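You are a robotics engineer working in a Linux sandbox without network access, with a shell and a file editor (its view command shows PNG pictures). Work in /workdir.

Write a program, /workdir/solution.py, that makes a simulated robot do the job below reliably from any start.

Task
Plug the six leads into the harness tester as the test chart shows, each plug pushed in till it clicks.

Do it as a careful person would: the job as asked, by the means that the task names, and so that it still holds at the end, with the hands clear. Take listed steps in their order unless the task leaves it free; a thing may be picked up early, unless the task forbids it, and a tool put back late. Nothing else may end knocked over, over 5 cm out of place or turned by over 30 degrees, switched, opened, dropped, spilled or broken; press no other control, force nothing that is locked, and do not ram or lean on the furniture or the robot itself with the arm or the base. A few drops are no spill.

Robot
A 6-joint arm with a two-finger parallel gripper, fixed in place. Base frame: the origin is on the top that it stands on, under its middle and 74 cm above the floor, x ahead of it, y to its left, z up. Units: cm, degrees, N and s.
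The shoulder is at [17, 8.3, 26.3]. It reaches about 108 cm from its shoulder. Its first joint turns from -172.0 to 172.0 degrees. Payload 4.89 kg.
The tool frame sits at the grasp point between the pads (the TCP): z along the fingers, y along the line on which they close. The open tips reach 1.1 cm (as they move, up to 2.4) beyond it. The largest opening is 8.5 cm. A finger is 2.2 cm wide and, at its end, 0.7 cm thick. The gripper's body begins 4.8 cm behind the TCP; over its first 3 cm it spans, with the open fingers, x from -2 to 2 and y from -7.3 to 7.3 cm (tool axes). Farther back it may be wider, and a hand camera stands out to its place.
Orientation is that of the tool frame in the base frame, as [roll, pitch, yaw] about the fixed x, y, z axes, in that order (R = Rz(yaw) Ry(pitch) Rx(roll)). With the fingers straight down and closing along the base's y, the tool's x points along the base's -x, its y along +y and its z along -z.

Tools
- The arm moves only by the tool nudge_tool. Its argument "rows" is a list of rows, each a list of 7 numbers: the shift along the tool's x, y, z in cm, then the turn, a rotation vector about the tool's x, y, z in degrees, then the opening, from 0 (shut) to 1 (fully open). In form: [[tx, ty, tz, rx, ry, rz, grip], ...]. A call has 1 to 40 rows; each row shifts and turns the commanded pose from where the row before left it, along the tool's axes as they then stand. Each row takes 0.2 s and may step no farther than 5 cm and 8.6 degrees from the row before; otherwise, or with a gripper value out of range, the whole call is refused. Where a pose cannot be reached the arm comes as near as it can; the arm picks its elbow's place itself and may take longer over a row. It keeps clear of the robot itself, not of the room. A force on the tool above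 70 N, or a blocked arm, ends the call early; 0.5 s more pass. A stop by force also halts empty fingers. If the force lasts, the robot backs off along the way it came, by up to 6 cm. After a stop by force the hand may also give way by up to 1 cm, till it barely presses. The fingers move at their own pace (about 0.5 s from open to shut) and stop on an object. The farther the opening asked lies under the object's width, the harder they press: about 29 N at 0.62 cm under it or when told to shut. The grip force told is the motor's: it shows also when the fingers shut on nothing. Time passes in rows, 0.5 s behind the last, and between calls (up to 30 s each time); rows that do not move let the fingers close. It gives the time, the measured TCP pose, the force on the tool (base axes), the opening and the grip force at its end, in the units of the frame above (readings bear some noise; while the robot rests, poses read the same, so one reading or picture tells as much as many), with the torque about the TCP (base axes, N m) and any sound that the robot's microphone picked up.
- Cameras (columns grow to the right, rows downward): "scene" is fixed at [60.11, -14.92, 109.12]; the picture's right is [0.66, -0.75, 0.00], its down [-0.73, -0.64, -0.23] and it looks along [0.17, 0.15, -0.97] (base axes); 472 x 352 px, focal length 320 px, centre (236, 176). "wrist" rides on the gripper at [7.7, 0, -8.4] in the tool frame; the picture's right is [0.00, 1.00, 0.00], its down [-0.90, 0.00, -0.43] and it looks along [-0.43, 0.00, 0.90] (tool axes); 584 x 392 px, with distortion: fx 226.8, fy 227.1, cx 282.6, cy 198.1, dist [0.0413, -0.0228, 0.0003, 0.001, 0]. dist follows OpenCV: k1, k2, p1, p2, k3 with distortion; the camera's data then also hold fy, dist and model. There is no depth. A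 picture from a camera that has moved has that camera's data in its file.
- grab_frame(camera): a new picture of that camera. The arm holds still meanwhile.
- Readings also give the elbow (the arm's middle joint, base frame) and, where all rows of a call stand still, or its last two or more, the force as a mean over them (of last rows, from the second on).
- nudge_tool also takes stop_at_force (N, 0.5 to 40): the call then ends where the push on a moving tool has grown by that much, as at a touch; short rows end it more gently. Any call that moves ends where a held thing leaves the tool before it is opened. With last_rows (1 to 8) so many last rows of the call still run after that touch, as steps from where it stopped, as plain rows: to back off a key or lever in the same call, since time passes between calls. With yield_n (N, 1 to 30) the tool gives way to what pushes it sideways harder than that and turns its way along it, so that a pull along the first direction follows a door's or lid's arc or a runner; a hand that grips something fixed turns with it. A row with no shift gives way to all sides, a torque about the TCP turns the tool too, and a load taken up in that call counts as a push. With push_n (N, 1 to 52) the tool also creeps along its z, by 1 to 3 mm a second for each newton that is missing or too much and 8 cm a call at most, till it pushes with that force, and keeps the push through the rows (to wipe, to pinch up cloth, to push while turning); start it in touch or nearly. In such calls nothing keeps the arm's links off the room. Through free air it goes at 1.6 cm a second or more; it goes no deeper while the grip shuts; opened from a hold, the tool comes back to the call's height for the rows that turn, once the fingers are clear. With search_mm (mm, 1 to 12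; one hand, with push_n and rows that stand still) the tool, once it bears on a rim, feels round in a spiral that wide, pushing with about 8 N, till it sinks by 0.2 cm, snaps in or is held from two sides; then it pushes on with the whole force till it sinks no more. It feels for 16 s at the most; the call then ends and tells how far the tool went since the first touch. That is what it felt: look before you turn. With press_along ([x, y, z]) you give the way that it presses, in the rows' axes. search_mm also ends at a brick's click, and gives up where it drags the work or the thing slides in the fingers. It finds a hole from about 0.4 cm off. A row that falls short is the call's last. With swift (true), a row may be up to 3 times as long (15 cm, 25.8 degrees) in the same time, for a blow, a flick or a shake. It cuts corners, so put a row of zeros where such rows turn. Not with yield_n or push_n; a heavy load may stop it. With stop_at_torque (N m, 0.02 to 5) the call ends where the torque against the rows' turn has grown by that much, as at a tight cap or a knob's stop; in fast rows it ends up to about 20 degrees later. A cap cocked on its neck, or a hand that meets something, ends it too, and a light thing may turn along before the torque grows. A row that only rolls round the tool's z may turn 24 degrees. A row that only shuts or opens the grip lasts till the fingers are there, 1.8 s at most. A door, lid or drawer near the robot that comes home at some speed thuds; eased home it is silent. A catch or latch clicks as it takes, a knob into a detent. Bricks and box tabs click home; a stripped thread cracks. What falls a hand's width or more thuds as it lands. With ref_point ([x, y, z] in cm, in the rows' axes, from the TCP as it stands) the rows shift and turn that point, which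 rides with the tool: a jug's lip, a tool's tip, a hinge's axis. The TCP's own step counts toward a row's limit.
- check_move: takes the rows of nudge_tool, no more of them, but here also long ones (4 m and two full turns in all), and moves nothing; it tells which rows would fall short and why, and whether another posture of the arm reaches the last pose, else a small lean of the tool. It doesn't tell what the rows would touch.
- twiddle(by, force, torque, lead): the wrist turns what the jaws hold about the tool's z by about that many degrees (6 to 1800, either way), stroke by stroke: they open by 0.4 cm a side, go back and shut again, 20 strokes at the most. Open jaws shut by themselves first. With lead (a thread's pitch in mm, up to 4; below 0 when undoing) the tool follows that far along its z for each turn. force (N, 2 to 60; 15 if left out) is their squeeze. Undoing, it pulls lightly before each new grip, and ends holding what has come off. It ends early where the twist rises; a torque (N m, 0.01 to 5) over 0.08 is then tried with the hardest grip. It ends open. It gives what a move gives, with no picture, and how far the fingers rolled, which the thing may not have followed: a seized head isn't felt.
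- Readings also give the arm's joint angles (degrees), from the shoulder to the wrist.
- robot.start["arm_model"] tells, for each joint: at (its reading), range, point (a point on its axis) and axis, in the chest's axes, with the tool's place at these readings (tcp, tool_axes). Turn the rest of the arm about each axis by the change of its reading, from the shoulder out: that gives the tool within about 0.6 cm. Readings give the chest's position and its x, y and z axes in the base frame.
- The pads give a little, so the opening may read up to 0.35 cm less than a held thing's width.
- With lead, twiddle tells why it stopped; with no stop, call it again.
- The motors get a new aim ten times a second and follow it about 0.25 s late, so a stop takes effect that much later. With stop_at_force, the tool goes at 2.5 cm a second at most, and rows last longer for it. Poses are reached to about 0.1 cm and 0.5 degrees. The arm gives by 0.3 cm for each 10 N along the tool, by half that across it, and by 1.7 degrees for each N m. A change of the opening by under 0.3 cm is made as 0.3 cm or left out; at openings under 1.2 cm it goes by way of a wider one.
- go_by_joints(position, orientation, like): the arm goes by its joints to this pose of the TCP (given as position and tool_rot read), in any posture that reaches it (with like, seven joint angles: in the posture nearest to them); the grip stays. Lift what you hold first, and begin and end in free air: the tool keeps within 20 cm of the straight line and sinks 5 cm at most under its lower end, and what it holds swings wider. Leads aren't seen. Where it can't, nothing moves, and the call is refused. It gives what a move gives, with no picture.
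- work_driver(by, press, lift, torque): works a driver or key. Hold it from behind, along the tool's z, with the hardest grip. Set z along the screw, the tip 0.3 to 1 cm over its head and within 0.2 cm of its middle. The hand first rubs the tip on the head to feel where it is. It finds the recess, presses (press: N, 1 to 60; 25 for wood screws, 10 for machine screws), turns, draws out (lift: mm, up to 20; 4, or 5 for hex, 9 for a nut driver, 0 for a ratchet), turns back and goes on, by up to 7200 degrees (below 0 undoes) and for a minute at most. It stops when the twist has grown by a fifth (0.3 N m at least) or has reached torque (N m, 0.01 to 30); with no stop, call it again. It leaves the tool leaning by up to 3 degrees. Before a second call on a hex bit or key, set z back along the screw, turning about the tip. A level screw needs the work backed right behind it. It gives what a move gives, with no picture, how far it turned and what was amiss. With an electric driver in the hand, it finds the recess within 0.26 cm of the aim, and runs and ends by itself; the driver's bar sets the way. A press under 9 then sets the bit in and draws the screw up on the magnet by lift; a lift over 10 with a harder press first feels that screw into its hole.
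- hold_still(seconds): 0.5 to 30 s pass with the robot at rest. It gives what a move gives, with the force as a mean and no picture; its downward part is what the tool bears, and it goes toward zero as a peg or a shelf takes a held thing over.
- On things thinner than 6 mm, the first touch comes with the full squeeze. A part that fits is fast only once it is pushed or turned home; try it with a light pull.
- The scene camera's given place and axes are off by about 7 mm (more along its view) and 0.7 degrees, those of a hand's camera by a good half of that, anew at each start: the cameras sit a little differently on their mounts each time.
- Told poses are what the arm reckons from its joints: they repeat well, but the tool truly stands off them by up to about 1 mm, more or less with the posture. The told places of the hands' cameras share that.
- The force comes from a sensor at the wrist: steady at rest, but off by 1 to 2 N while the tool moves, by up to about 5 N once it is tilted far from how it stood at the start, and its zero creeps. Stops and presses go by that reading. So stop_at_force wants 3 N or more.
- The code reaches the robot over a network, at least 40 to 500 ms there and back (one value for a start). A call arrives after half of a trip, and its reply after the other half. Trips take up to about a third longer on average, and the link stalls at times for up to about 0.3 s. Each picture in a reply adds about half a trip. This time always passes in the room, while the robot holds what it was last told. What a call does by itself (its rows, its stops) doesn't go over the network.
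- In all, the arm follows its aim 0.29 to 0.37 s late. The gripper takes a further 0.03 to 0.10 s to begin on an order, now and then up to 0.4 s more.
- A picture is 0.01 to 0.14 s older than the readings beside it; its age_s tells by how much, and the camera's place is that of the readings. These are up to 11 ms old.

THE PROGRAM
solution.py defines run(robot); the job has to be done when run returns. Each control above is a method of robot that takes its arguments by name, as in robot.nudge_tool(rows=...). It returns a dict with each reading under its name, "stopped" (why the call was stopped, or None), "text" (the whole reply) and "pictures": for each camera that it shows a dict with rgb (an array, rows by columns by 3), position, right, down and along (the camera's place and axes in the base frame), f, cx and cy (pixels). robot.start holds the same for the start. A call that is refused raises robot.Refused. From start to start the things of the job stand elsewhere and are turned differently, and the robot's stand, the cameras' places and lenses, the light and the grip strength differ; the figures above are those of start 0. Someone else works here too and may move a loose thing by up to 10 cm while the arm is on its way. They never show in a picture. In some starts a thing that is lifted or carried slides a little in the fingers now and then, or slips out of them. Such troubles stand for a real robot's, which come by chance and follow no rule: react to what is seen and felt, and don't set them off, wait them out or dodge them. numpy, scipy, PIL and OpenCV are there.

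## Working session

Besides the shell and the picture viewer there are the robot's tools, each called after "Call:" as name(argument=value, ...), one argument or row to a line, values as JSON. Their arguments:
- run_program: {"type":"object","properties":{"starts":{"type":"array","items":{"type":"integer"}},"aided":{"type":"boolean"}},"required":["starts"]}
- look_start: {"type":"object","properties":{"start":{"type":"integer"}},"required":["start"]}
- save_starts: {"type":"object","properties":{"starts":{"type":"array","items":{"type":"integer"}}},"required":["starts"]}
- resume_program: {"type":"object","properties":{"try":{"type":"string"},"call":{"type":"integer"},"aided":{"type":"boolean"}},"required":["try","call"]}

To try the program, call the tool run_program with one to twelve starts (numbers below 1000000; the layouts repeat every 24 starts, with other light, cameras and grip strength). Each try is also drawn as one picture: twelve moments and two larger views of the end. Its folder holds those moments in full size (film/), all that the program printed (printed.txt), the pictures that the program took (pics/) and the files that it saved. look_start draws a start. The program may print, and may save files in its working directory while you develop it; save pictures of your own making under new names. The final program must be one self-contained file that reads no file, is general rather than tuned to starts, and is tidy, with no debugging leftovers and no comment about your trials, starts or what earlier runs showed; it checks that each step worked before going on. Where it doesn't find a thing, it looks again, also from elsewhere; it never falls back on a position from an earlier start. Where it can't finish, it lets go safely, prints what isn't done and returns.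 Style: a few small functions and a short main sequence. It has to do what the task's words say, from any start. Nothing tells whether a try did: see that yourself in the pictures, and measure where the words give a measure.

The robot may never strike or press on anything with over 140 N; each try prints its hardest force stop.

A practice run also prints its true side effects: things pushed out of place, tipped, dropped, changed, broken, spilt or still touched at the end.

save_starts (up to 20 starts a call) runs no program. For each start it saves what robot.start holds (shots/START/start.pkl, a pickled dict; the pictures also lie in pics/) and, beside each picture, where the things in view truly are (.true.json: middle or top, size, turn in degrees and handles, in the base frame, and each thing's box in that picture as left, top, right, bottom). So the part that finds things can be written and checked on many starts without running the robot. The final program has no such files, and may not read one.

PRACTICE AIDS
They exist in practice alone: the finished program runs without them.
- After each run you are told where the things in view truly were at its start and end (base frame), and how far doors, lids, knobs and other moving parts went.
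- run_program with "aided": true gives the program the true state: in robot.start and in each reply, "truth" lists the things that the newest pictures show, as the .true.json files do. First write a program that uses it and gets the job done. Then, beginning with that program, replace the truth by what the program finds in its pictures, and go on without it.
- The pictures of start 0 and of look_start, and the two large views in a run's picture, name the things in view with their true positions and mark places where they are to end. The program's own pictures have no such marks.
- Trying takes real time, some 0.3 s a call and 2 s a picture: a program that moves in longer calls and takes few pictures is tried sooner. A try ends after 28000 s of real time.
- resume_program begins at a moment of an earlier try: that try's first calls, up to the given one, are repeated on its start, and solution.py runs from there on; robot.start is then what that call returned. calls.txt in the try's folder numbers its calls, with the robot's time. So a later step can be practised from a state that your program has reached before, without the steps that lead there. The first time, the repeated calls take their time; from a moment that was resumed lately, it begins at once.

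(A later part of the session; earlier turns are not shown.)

View /workdir/tmp/a.png

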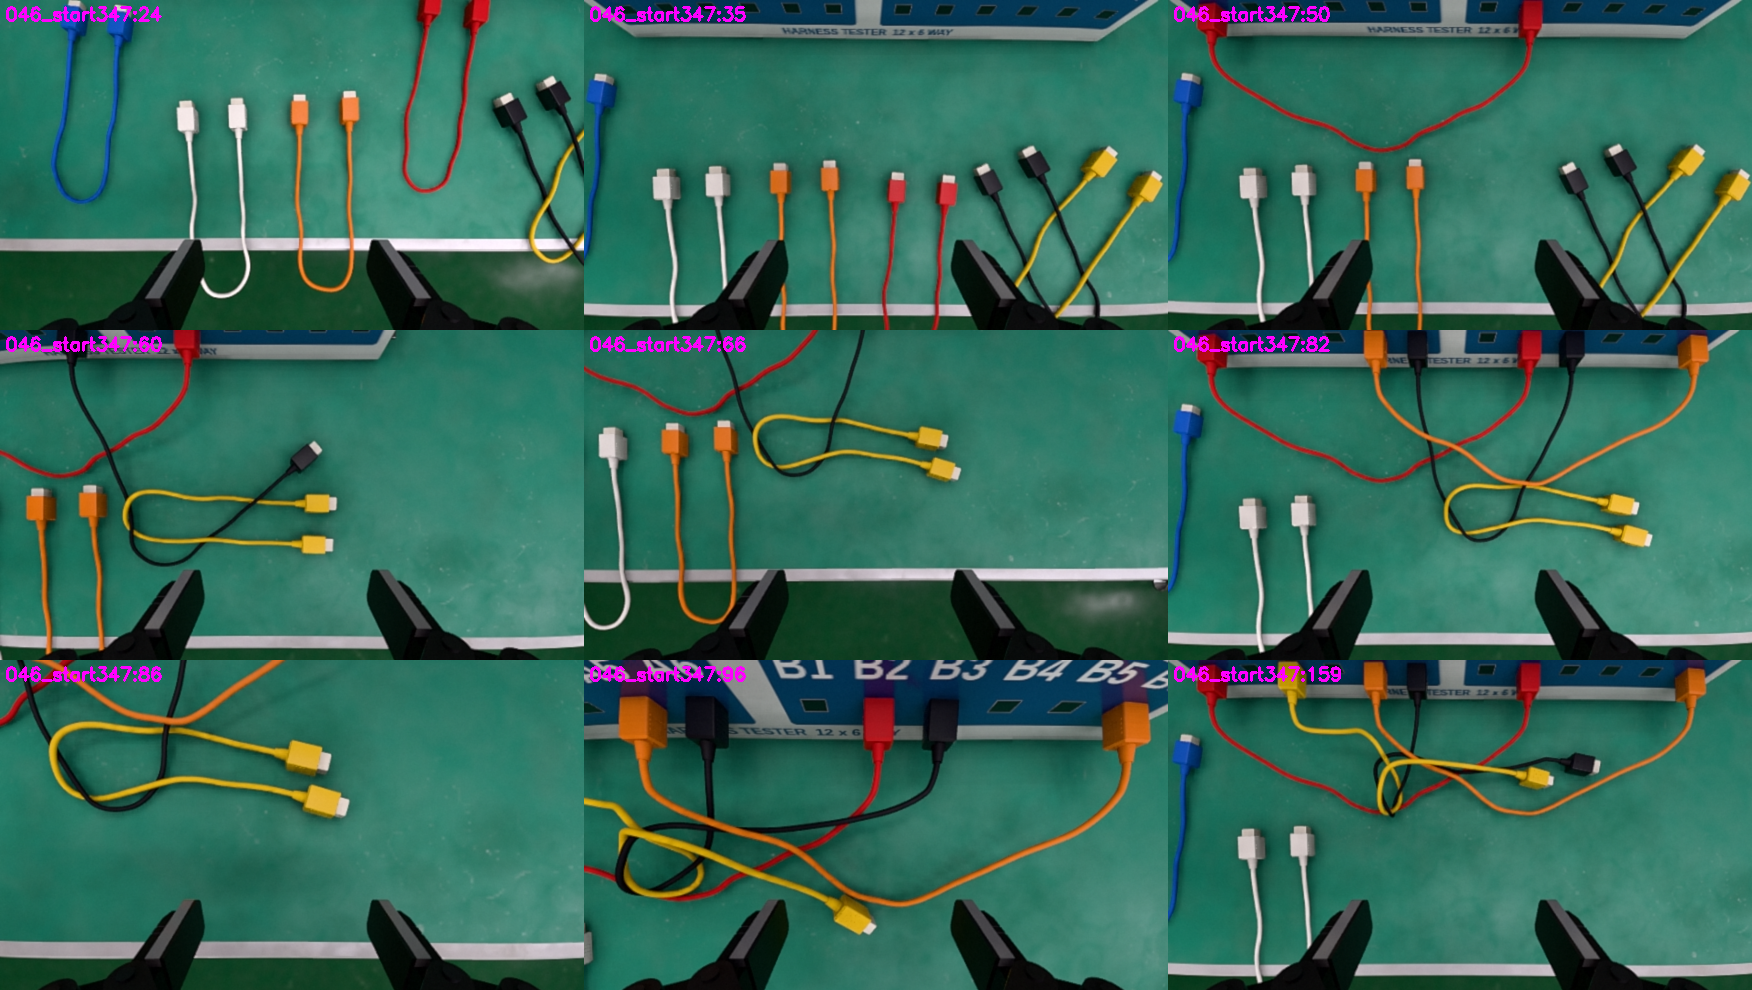

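```bash
cd /workdir
mkdir -p old/v8b && cp p?_*.py main_a.py dev.py old/v8b/; grep -n 'f9[3-7] ' runs/046_start347/log.txt | cut -c1-150; sed -n '285,300p' runs/046_start347/calls.txt | cut -c1-120; cat main_x.py | head -30
```

```text
84:[c324 f93 t683 w429] hold 1.93 slid 0.06 turned 0.7 0.83 -80 TRUE d[ 0.09  0.07 -0.1 ] yaw -79 tilt 90 z [0.0, 1.7]
85:[c324 f93 t683 w429] aside -0.06 -0.26
86:[c324 f93 t683 w429] out [(0.0, 0, 0), (0.0, 0, 0)]
87:[c332 f93 t741 w485] caught p[-16.65  -7.32   8.32] a[ 0.4  0.5 32.6] F[ 0.9 -0.7  0.9] T[0.01 0.01 0.04] w1.93 []
88:[c344 f94 t830 w561] hold 1.88 slid 0.07 turned 0.1 0.83 1 TRUE d[-0.01 -0.03 -0.1 ] yaw 1 tilt 91 z [4.7, 6.4]
89:[c344 f94 t830 w561] aside -0.07 -0.25
90:[c346 f94 t837 w567] push A3 (0, 0, 0) [-0.08  0.87  0.02] 1.93 ['snap'] True [-0.  0.  0.]
91:[c354 f97 t848 w576] plug yellow B4 [  5.64 -14.58   1.54] [-129.3    0.   -19.8] 0.83 0.64 TRUE d[-0.04 -0.06 -0.04] yaw -64 tilt 70 z [-0.3, 3.3]
285 604.4 s nudge_tool
286 606.5 s nudge_tool
287 608.6 s nudge_tool
288 608.8 s grab_frame
289 610.7 s nudge_tool
290 610.8 s grab_frame
291 613.6 s nudge_tool
292 613.7 s grab_frame
293 616.3 s nudge_tool
294 616.4 s grab_frame
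295 619.1 s nudge_tool
296 619.2 s grab_frame
297 626.6 s nudge_tool
298 626.7 s grab_frame
299 628.7 s nudge_tool
300 628.8 s grab_frame
def run(robot):
    arm = Arm(robot); calibrate(arm); bench = Bench(arm)
    found, sights = bench.survey(["white", "orange", "red", "black"])
    for colour, opening in (("white", 3.6), ("orange", 3.6), ("red", 3.6), ("black", 3.6)):
        try:
            plugs = bench.find(colour)
            log("FOUND", colour, [(p.place.round(1), p.angles[0].round()) for p in plugs])
            mid = np.mean([p.place for p in plugs], axis=0) * [1, 1, 0]
            heading = np.mean([p.angles[0] for p in plugs])
            axis = turn("z", heading)[:, 1]
            far = (max(p.place[1] for p in plugs) + 19) / axis[1]
            if far < 1: continue
            tip = TIP - 1.3 * (opening / FULL_OPEN) ** 2.5
            land = mid - 15 * axis + (tip + 0.08) * UP
            angles = np.array([heading, 0, 0])
            bench.travel((land + 7 * UP, angles), 1.6)
            arm.move((land + 1.5 * UP, angles)); arm.move((land + 0.2 * UP, angles), step=0.5, force=6)
            arm.grip(opening)
            end = land - (5.7 + far) * axis
            path = [(land, angles)]
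            if end[1] < -37: path += [(land - (land[1] + 36.5) / axis[1] * axis, angles), (end - 0.6 * UP, angles)]
            else: path += [(end, angles)]
            ok = arm.move(*path, step=0.5, force=5)
            log("SLID", colour, round(far, 1), ok, feel(arm))
            arm.shift(0.8 * axis, step=0.5, force=8); arm.grip(1.6); arm.shift(9 * UP)
        except Trouble as t:
            log("TROUBLE", t); let_go(bench)
        bench.look_from(np.array([0., -22, 30])); log("AFTER", colour)
```

```bash
cd /workdir && ls && wc -l p*.py dev.py main_a.py && cat final.sh build.sh
```

```text
__pycache__
build.sh
data.py
dev.py
edge.py
final.sh
find0.py
geo0.py
geo1.py
geo2.py
lg.sh
lib0.py
main_a.py
main_x.py
ms.sh
old
p1_base.py
p2_tester.py
p3_see.py
p4_bench.py
p5_handle.py
pics
runs
seat.py
shots
sm.sh
sn.sh
so.sh
solution.py
start0
stats.py
tab.py
tm.py
tmp
tt.py
tv.py
vf.py
vg.py
vm.py
  252 p1_base.py
  121 p2_tester.py
  309 p3_see.py
  171 p4_bench.py
  754 p5_handle.py
   56 dev.py
   46 main_a.py
 1709 total
#!/bin/bash
# tidy build without logging -> solution.py
cd /workdir; for f in p1_base.py p2_tester.py p3_see.py p4_bench.py p5_handle.py main_a.py; do python - $f <<'PY'
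import sys,re
s=''.join(l for l in open(sys.argv[1]) if not re.match(r'\s*log\(',l))
print(s.strip('\n')+'\n\n')
PY
done | python -c "import sys;print(sys.stdin.read().rstrip('\n'))" > solution.py; python -m py_compile solution.py; python -m pyflakes solution.py 2>/dev/null; grep -n 'log(\|truth\|feel(' solution.py
#!/bin/bash
cd /workdir; cat p1_base.py p2_tester.py p3_see.py p4_bench.py p5_handle.py dev.py ${1:-main_a.py} > solution.py; python -m py_compile solution.py; python -m pyflakes solution.py 2>/dev/null
```

```bash
cd /workdir && cat p1_base.py p2_tester.py
```

```text
"""Plug six leads into the harness tester as its test chart shows.

Lengths are in cm, angles in degrees. Work is planned in the tester's frame: its origin is on the
bench under the middle of the socket face, x runs from A1 to B6, y into the tester and z up.
"""
import contextlib
import functools
import itertools
import re
from dataclasses import dataclass, replace

import cv2
import numpy as np
from scipy.ndimage import gaussian_filter1d, map_coordinates
from scipy.optimize import least_squares
from scipy.spatial.transform import Rotation

CHART = {"red": ("A1", "B2"), "blue": ("A2", "B1"), "yellow": ("A3", "B4"),
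         "white": ("A4", "B5"), "orange": ("A5", "B6"), "black": ("A6", "B3")}
COLOUR_OF = {name: colour for colour, names in CHART.items() for name in names}

# The tester: its case, the two blue panels on its face and the sockets.
CASE_HALF, CASE_DEPTH, CASE_TOP = 28.0, 9.0, 10.3
PANEL_X, PANEL_Z = (1.3, 26.7), (2.46, 9.26)
SOCKET_FIRST, SOCKET_PITCH, SOCKET_Z = 3.5, 4.2, 4.65
BENCH_FRONT, BENCH_HALF = -32.0, 50.0

# A plug, from its middle: y points to the nose.
BODY = np.array(list(itertools.product((-0.96, 0.96), (-1.2, 1.4), (-0.8, 0.8))))
NOSE = np.array(list(itertools.product((-0.7, 0.7), (1.4, 2.25), (-0.5, 0.5))))
BOOT = np.array([(x * r, y, z * r) for y, r in ((-1.2, 0.4), (-2.6, 0.25)) for x in (-1, 1) for z in (-1, 1)])
NOSE_TIP = np.array([0.0, 2.25, 0.0])
PLUG_WIDTH, LYING_Z, SEATED_Y, CABLE_Z, CABLE_LENGTH = 1.9, 0.8, -1.42, 0.25, 39.0
CELL = 0.15

# The arm and its hand.
UPPER_ARM, FOREARM, SIDE_STEP, WRIST_STEP, HAND_LENGTH = 42.5, 39.2, 13.4, 10.0, 24.2
BASE_ROOM = 16.5
FULL_OPEN, TIP, PAD_HALF = 8.5, 2.4, 1.1
CAMERA = np.array([7.7, 0.0, -8.4])
UP = np.array([0.0, 0.0, 1.0])

# Getting about: a height clear of all leads, a pose that every other is reached from, and places to look from.
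SAFE_Z, APPROACH, CARRY_Z = 8.5, 6.5, 8.0
HUB = (np.array([0.0, -20.0, 14.0]), np.array([0.0, 0.0, 25.0]))
SURVEY = [(0, -19, 28), (-23, -19, 28), (23, -19, 28), (12, -27, 28), (-12, -27, 28), (-36, -10, 28), (36, -10, 28),
          (-12, -8, 22), (12, -8, 22)]

# The tilts of the hand, its (skew, roll) and the (front, lift) of its fingertips with which a plug may be held.
TILTS = (22, 32, 10, 40, 47)
TWISTS = ((0, 0), (-14, 0), (14, 0), (0, -18), (0, 18), (0, -32), (0, 32))
HOLDS = ((0.85, 0.2), (0.85, 0.5), (0.3, 0.2), (0.3, 0.5))

# The (tilt, front, opening) with which a plug may be taken by its front or by its nose alone.
FRONT_HOLDS = ((0, 2.0, 2.7), (22, 2.0, 2.7), (40, 2.0, 2.7), (0, 2.8, 2.6), (22, 2.8, 2.6), (0, 3.7, 2.1), (12, 3.7, 2.1))

# The opening with which the fingers fill a lead's bend, their tilt, and how far to the front its plugs may be drawn.
HOOK_OPENING, HOOK_TILT, PARKING_Y = 3.4, -12, -24.0

# Offsets (x, z, roll) at which a plug is aimed till it enters, and how far a seated plug may seem to stand out.
AIMS = [(0, 0, 0), (0, 0.27, 0), (0, -0.25, 0), (0, 0, -4), (0, 0, 4), (-0.16, 0, 0), (0.16, 0, 0),
        (0, 0.55, 0), (0, -0.5, 0), (0, 0, -8), (0, 0, 8)]
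FLUSH = 0.22
ROUNDS = 4


class Trouble(Exception):
    """A step did not work."""


# ---------------------------------------------------------------- geometry

def turn(axes, angles):
    return Rotation.from_euler(axes, angles, degrees=True).as_matrix()


def corners(box):
    return np.array(list(itertools.product(*box)))


def wrap(angle):
    return (angle + 180.0) % 360.0 - 180.0


FINGERS_DOWN = np.array([[0.0, 1.0, 0.0], [1.0, 0.0, 0.0], [0.0, 0.0, -1.0]])


def hand_axes(angles):
    """Tool axes for (heading, roll, tilt); at zero the fingers hang down, camera toward the tester."""
    return turn("ZYX", angles) @ FINGERS_DOWN


def hand_angles(axes, near):
    """The angles for some tool axes, the heading counted within half a turn of a given one."""
    heading, roll, tilt = Rotation.from_matrix(axes @ FINGERS_DOWN.T).as_euler("ZYX", degrees=True)
    return np.array([near + wrap(heading - near), roll, tilt])


def in_steps(path, step, swing):
    """A path of (place, angles) poses, filled in so that no pose lies more than a step and a swing from the next."""
    poses = [np.array(path[0], float)]
    for goal in path[1:]:
        shift, change = goal - poses[-1]
        count = max(np.linalg.norm(shift) / step, abs(change).sum() / swing, 1)
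        poses += list(np.linspace(poses[-1], goal, int(np.ceil(count)) + 1)[1:])
    return poses


def socket_place(name):
    number = int(name[1])
    side, steps = (-1, 6 - number) if name[0] == "A" else (1, number - 1)
    return np.array([side * (SOCKET_FIRST + SOCKET_PITCH * steps), 0.0, SOCKET_Z])


@dataclass
class View:
    """A picture with its camera's place and axes (right, down, along) in some frame."""
    picture: dict
    place: np.ndarray
    axes: np.ndarray

    @classmethod
    def of(cls, picture, tester=(0, 0, 0), mount=(0,) * 6):
        """The view in the frame of a tester at (x, y, yaw), with the camera mount's error taken out."""
        axes = np.column_stack([picture["right"], picture["down"], picture["along"]])
        place = picture["position"] + axes @ mount[:3] - [tester[0], tester[1], 0]
        back = turn("z", -tester[2])
        return cls(picture, back @ place, back @ axes @ Rotation.from_rotvec(mount[3:], degrees=True).as_matrix())

    def pixels(self, points):
        pic = self.picture
        local = (points - self.place) @ self.axes
        x, y = np.moveaxis(local[..., :2] / np.maximum(local[..., 2:], 1e-3), -1, 0).clip(-3, 3)
        k1, k2, p1, p2, _ = pic.get("dist", np.zeros(5))
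        r2 = np.minimum(x * x + y * y, 2.8)
        gain = 1 + k1 * r2 + k2 * r2 * r2
        return np.stack([pic["f"] * (x * gain + 2 * p1 * x * y + p2 * (r2 + 2 * x * x)) + pic["cx"],
                         pic.get("fy", pic["f"]) * (y * gain + p1 * (r2 + 2 * y * y) + 2 * p2 * x * y) + pic["cy"]], -1)

    def sees(self, points, border=6):
        pixels = self.pixels(points)
        size = np.array(self.picture["rgb"].shape[1::-1])
        return ((pixels > border) & (pixels < size - border)).all(-1)

    def flatten(self, image, xs, ys, z):
        """The image as it falls on the level plane at height z."""
        x, y = np.meshgrid(xs, ys)
        pixels = self.pixels(np.stack([x, y, np.full_like(x, z)], -1)).astype(np.float32)
        return cv2.remap(image, pixels[..., 0], pixels[..., 1], cv2.INTER_LINEAR)


# ---------------------------------------------------------------- the arm

class Arm:
    """Moves and pictures in the tester's frame."""

    def __init__(self, robot):
        self.robot = robot
        self.reply = robot.start
        self.tester = np.zeros(3)
        self.mount = np.zeros(6)
        self.mount_sides = []
        self.white = np.full(3, 180.0)
        self.hand = None
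        self.opening = FULL_OPEN
        self.sounds = []
        self.shoulder = np.add(robot.start["chest position"], robot.start["arm_model"]["point"][0])

    def pose(self):
        back, joints = turn("z", -self.tester[2]), self.reply["joint angles"]
        place = back @ (np.array(self.reply["position"]) - [*self.tester[:2], 0])
        return place, hand_angles(back @ turn("xyz", self.reply["tool_rot"]), joints[0] + 90 - joints[-1] - self.tester[2])

    def from_shoulder(self, points):
        """Points of the tester's frame as offsets from the shoulder, in the base's axes."""
        return points @ turn("z", self.tester[2]).T + [*self.tester[:2], 0] - self.shoulder

    def in_reach(self, place, angles, margin=0.25):
        """Whether the arm takes this pose in its working posture, neither stretched nor folded too far."""
        axes = turn("z", self.tester[2]) @ hand_axes(angles)
        wrist = self.from_shoulder(place) - HAND_LENGTH * axes[:, 2]
        radius = np.hypot(*wrist[:2])
        if radius < 2 * SIDE_STEP:
            return False
        swing = np.arctan2(wrist[1], wrist[0]) - np.arcsin(SIDE_STEP / radius)
        side = np.array([-np.sin(swing), np.cos(swing), 0.0])
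        link = np.cross(axes[:, 2], side)
        link /= np.linalg.norm(link)
        span = np.linalg.norm(wrist - SIDE_STEP * side - WRIST_STEP * link)
        last_joint = np.degrees(np.arctan2(link @ axes[:, 1], -link @ axes[:, 0]))
        unwound = np.degrees(swing) + 90 - self.tester[2] - angles[0]
        return 17.5 < span < UPPER_ARM + FOREARM - margin and abs(unwound + wrap(last_joint - unwound)) < 171

    def rows(self, poses):
        """Rows that lead from each pose to the next."""
        rows = []
        for (start, start_angles), (end, end_angles) in zip(poses, poses[1:]):
            back = hand_axes(start_angles).T
            spin = Rotation.from_matrix(back @ hand_axes(end_angles)).as_rotvec(degrees=True)
            rows.append([*(back @ (end - start)).tolist(), *spin.tolist(), self.opening / FULL_OPEN])
        return rows

    def call(self, control, **arguments):
        """Use one of the robot's controls, and note the clicks of plugs going in and coming out."""
        try:
            reply = getattr(self.robot, control)(**arguments)
        except self.robot.Refused as refusal:
            raise Trouble(f"a call was refused: {refusal}") from refusal
        self.sounds += re.findall("snap|pop", " ".join(re.findall("heard:.*", reply["text"])))
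        return reply

    def can_follow(self, path):
        rows = self.rows(in_steps([self.pose(), *path], 8.0, 16.0))
        return "would fall short" not in self.call("check_move", rows=rows[:40])["text"]

    def move(self, *path, step=4.0, force=None):
        """Follow a path. With a force limit, say whether it got to the end; else it has to get there."""
        poses = in_steps([self.pose(), *path], step, 7.0)
        limit = {"stop_at_force": force} if force else {}
        for first in range(0, len(poses) - 1, 40):
            stretch = poses[first:first + 41]
            self.reply = self.call("nudge_tool", rows=self.rows(stretch), **limit)
            off, askew = np.subtract(self.pose(), stretch[-1])
            arrived = np.linalg.norm(off) < 0.8 and abs(wrap(askew)).max() < 3
            if not force and not arrived:
                raise Trouble("the arm did not get to a pose")
            if self.reply["stopped"] or not arrived:
                return False
        return True

    def shift(self, offset, **options):
        place, angles = self.pose()
        return self.move((place + offset, angles), **options)

    def grip(self, opening):
        self.opening = opening
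        self.reply = self.call("nudge_tool", rows=[[0, 0, 0, 0, 0, 0, opening / FULL_OPEN]])
        return self.reply["grip_width"]

    def picture(self, camera="wrist"):
        return self.call("grab_frame", camera=camera)["pictures"][camera]

    def look(self):
        return View.of(self.picture(), self.tester, self.mount)

    def centre_camera(self, aside):
        """What is midway between the fingers seems so far to the right: the camera is off by that, and so is the tester."""
        self.mount_sides.append(self.mount[0] - aside)
        change = np.median(self.mount_sides) - self.mount[0]
        self.mount[0] += change
        self.tester[:2] += change * turn("z", self.tester[2])[:2, 0]

# ---------------------------------------------------------------- finding the tester

def tester_clues(picture, xs, ys):
    """Maps of where a picture shows the pale case top, the green bench and the blue panels, each at its height."""
    view, rgb = View.of(picture), picture["rgb"].astype(np.float32) + 8
    red, green, blue = np.moveaxis(rgb, -1, 0)
    pale = np.float32((rgb.min(2) > 0.72 * rgb.max(2)) & (green > 90))
    greens = np.float32((green > 1.35 * red) & (green > 1.05 * blue))
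    panel = np.float32((blue > 1.25 * red) & (blue > 0.97 * green))
    layers = ((pale - greens - panel, CASE_TOP), (greens - pale, 0.0), (greens * (blue > 0.62 * green), 0.0), (panel, 4.0), (panel, 6.0))
    return np.array([view.flatten(image, xs, ys, z) for image, z in layers])


def spot_tester(pictures, middle, span, step, yaws):
    """The best (score, pose) about some middle for a case top over panels, with the bench before them."""
    xs, ys = np.array(middle)[:2, None] + np.arange(-span, span + 1, step)
    top, floor, mat, low, high = sum(tester_clues(picture, xs, ys) for picture in pictures)
    parts = ((top, 1.0, (0, CASE_HALF), (0, CASE_DEPTH)), (top, -0.3, (CASE_HALF + 1, CASE_HALF + 5), (0, CASE_DEPTH)),
             (floor, 0.5, (0, CASE_HALF), (-8, -1)), (mat, 1.5, (0, 42), (-29, -1)), (low + high, 0.7, PANEL_X, (-0.6 * step, 0.6 * step)))
    grid = np.stack(np.meshgrid(*[np.arange(-52.0, 53.0, step)] * 2), -1)
    best = (-np.inf, None)
    for yaw in yaws:
        x, y = np.moveaxis(grid @ turn("z", yaw)[:2, :2], -1, 0)
        score = 0
        for image, weight, (x0, x1), (y0, y1) in parts:
            kernel = np.float32((abs(x) >= x0) & (abs(x) <= x1) & (y >= y0) & (y <= y1))
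            score = score + weight * cv2.filter2D(image, -1, kernel / kernel.sum(), borderType=cv2.BORDER_CONSTANT)
        row, column = np.unravel_index(score.argmax(), score.shape)
        if score[row, column] > best[0]:
            best = (score[row, column], np.array([xs[column], ys[row], wrap(yaw)]))
    return best


def search_tester(pictures, near=None):
    """The score and the rough pose of the tester in the base frame, from all of some pictures."""
    if near is None:
        near = spot_tester(pictures, (0, 0), 140.0, 2.0, np.arange(-180.0, 180.0, 6.0))[1]
    return spot_tester(pictures, near, 56.0, 1.0, near[2] + np.arange(-8.0, 8.5))


def panel_outline():
    """Points on the outlines of the blue panels, and their outward normals."""
    marks = []
    for side in (-1, 1):
        for x in np.linspace(PANEL_X[0] + 0.8, PANEL_X[1] - 0.8, 24):
            marks += [(side * x, 0, PANEL_Z[0], 0, 0, -1), (side * x, 0, PANEL_Z[1], 0, 0, 1)]
        for z in np.linspace(PANEL_Z[0] + 0.7, PANEL_Z[1] - 0.7, 10):
            marks += [(side * PANEL_X[0], 0, z, -side, 0, 0), (side * PANEL_X[1], 0, z, side, 0, 0)]
    return np.hsplit(np.array(marks, float), 2)


def panel_edges(view, reach):
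    """Where the outline truly lies in a view: its points, their pixels and the edges' normals."""
    points, outward = panel_outline()
    pixels = view.pixels(points)
    normals = (view.pixels(points + 0.05 * np.cross(outward, [0, 1, 0])) - pixels)[:, ::-1] * [1, -1]
    normals /= np.linalg.norm(normals, axis=1, keepdims=True) + 1e-9
    scale = (normals * (view.pixels(points + 0.05 * outward) - pixels)).sum(1) / 0.05
    normals *= np.sign(scale)[:, None]
    steps = np.arange(-reach, reach + 0.01, 0.1)
    line = pixels[:, None] + steps[:, None] * normals[:, None]
    red = cv2.GaussianBlur(view.picture["rgb"][..., 0].astype(np.float32), (0, 0), 0.7 if reach < 5 else 1.5)
    rise = np.gradient(map_coordinates(red, [line[..., 1], line[..., 0]], order=3, mode="nearest"), 0.1, axis=1)
    good = (rise.max(1) > 8) & (abs(scale) > 2.5) & view.sees(points, 8)
    return points[good], (pixels + steps[rise.argmax(1), None] * normals)[good], normals[good]


def fit_tester(arm, pictures):
    """Fit the tester's pose and the camera mount's error to the panel outlines; gives the share that fits."""
    guess = np.r_[arm.tester, arm.mount]
    for reach in (12, 8, 4, 2):
        edges = [panel_edges(View.of(p, guess[:3], guess[3:]), reach) for p in pictures]

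        def misses(x):
            off = [((View.of(p, x[:3], x[3:]).pixels(points) - pixels) * normals).sum(1)
                   for p, (points, pixels, normals) in zip(pictures, edges)]
            return np.concatenate(off + [0.3 * x[3:]] * 25)

        fit = least_squares(misses, guess, loss="cauchy", f_scale=reach / 4)
        guess = fit.x
    arm.tester, arm.mount = guess[:3], guess[3:]
    off = fit.fun[:-6 * 25]
    return (abs(off) < 1).sum() / max(len(off), 60 * len(pictures))


def rough_tester(arm):
    """Look for the tester with both cameras; while it shows poorly, look on from higher up, turning the hand."""
    pictures = list(arm.robot.start["pictures"].values())
    place, angles = arm.pose()
    for swing in (0, -75, 75):
        if search_tester(pictures)[0] > 5:
            break
        arm.move(([*place[:2], 48.0], arm.pose()[1]), ([*place[:2], 48.0], angles + [swing, 0, 0]))
        pictures.append(arm.picture())
    return search_tester(pictures)[1]


def calibrate(arm):
    """Measure the tester and the camera's mount from several views of the socket face."""
    arm.tester = rough_tester(arm)
    place, angles = arm.pose()
    arm.move(([np.clip(place[0], -15, 10), min(place[1], -18), place[2]], angles), ([0, -24, 22], (0, 0, 50)))
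    pictures = [arm.picture()]
    arm.tester = search_tester(pictures, arm.tester)[1]
    if fit_tester(arm, pictures) < 0.5:
        raise Trouble("the tester's face was not recognised")
    top = np.array([[x, 2.0, CASE_TOP] for x in range(-24, 25)])
    columns, rows = View.of(pictures[0], arm.tester, arm.mount).pixels(top).round().astype(int).T
    arm.white = np.median(pictures[0]["rgb"][rows, columns], axis=0)
    for pose in (([-12, -13, 9], (-30, 0, 55)), ([-16, -12, 8], (0, 0, 25)), ([-2, -12, 8], (35, 0, 35)),
                 ([2, -13, 8], (0, 0, 65)), ([8, -12, 8], (-35, 0, 35)), ([18, -12, 8], (0, 0, 25))):
        if arm.in_reach(*pose) and arm.can_follow([pose]):
            arm.move(pose)
            pictures.append(arm.picture())
            share = fit_tester(arm, pictures)
    if len(pictures) < 4 or share < 0.7:
        raise Trouble("the tester could not be measured")
    arm.hand = own_hand(pictures, arm.white)
    arm.move(HUB)
```

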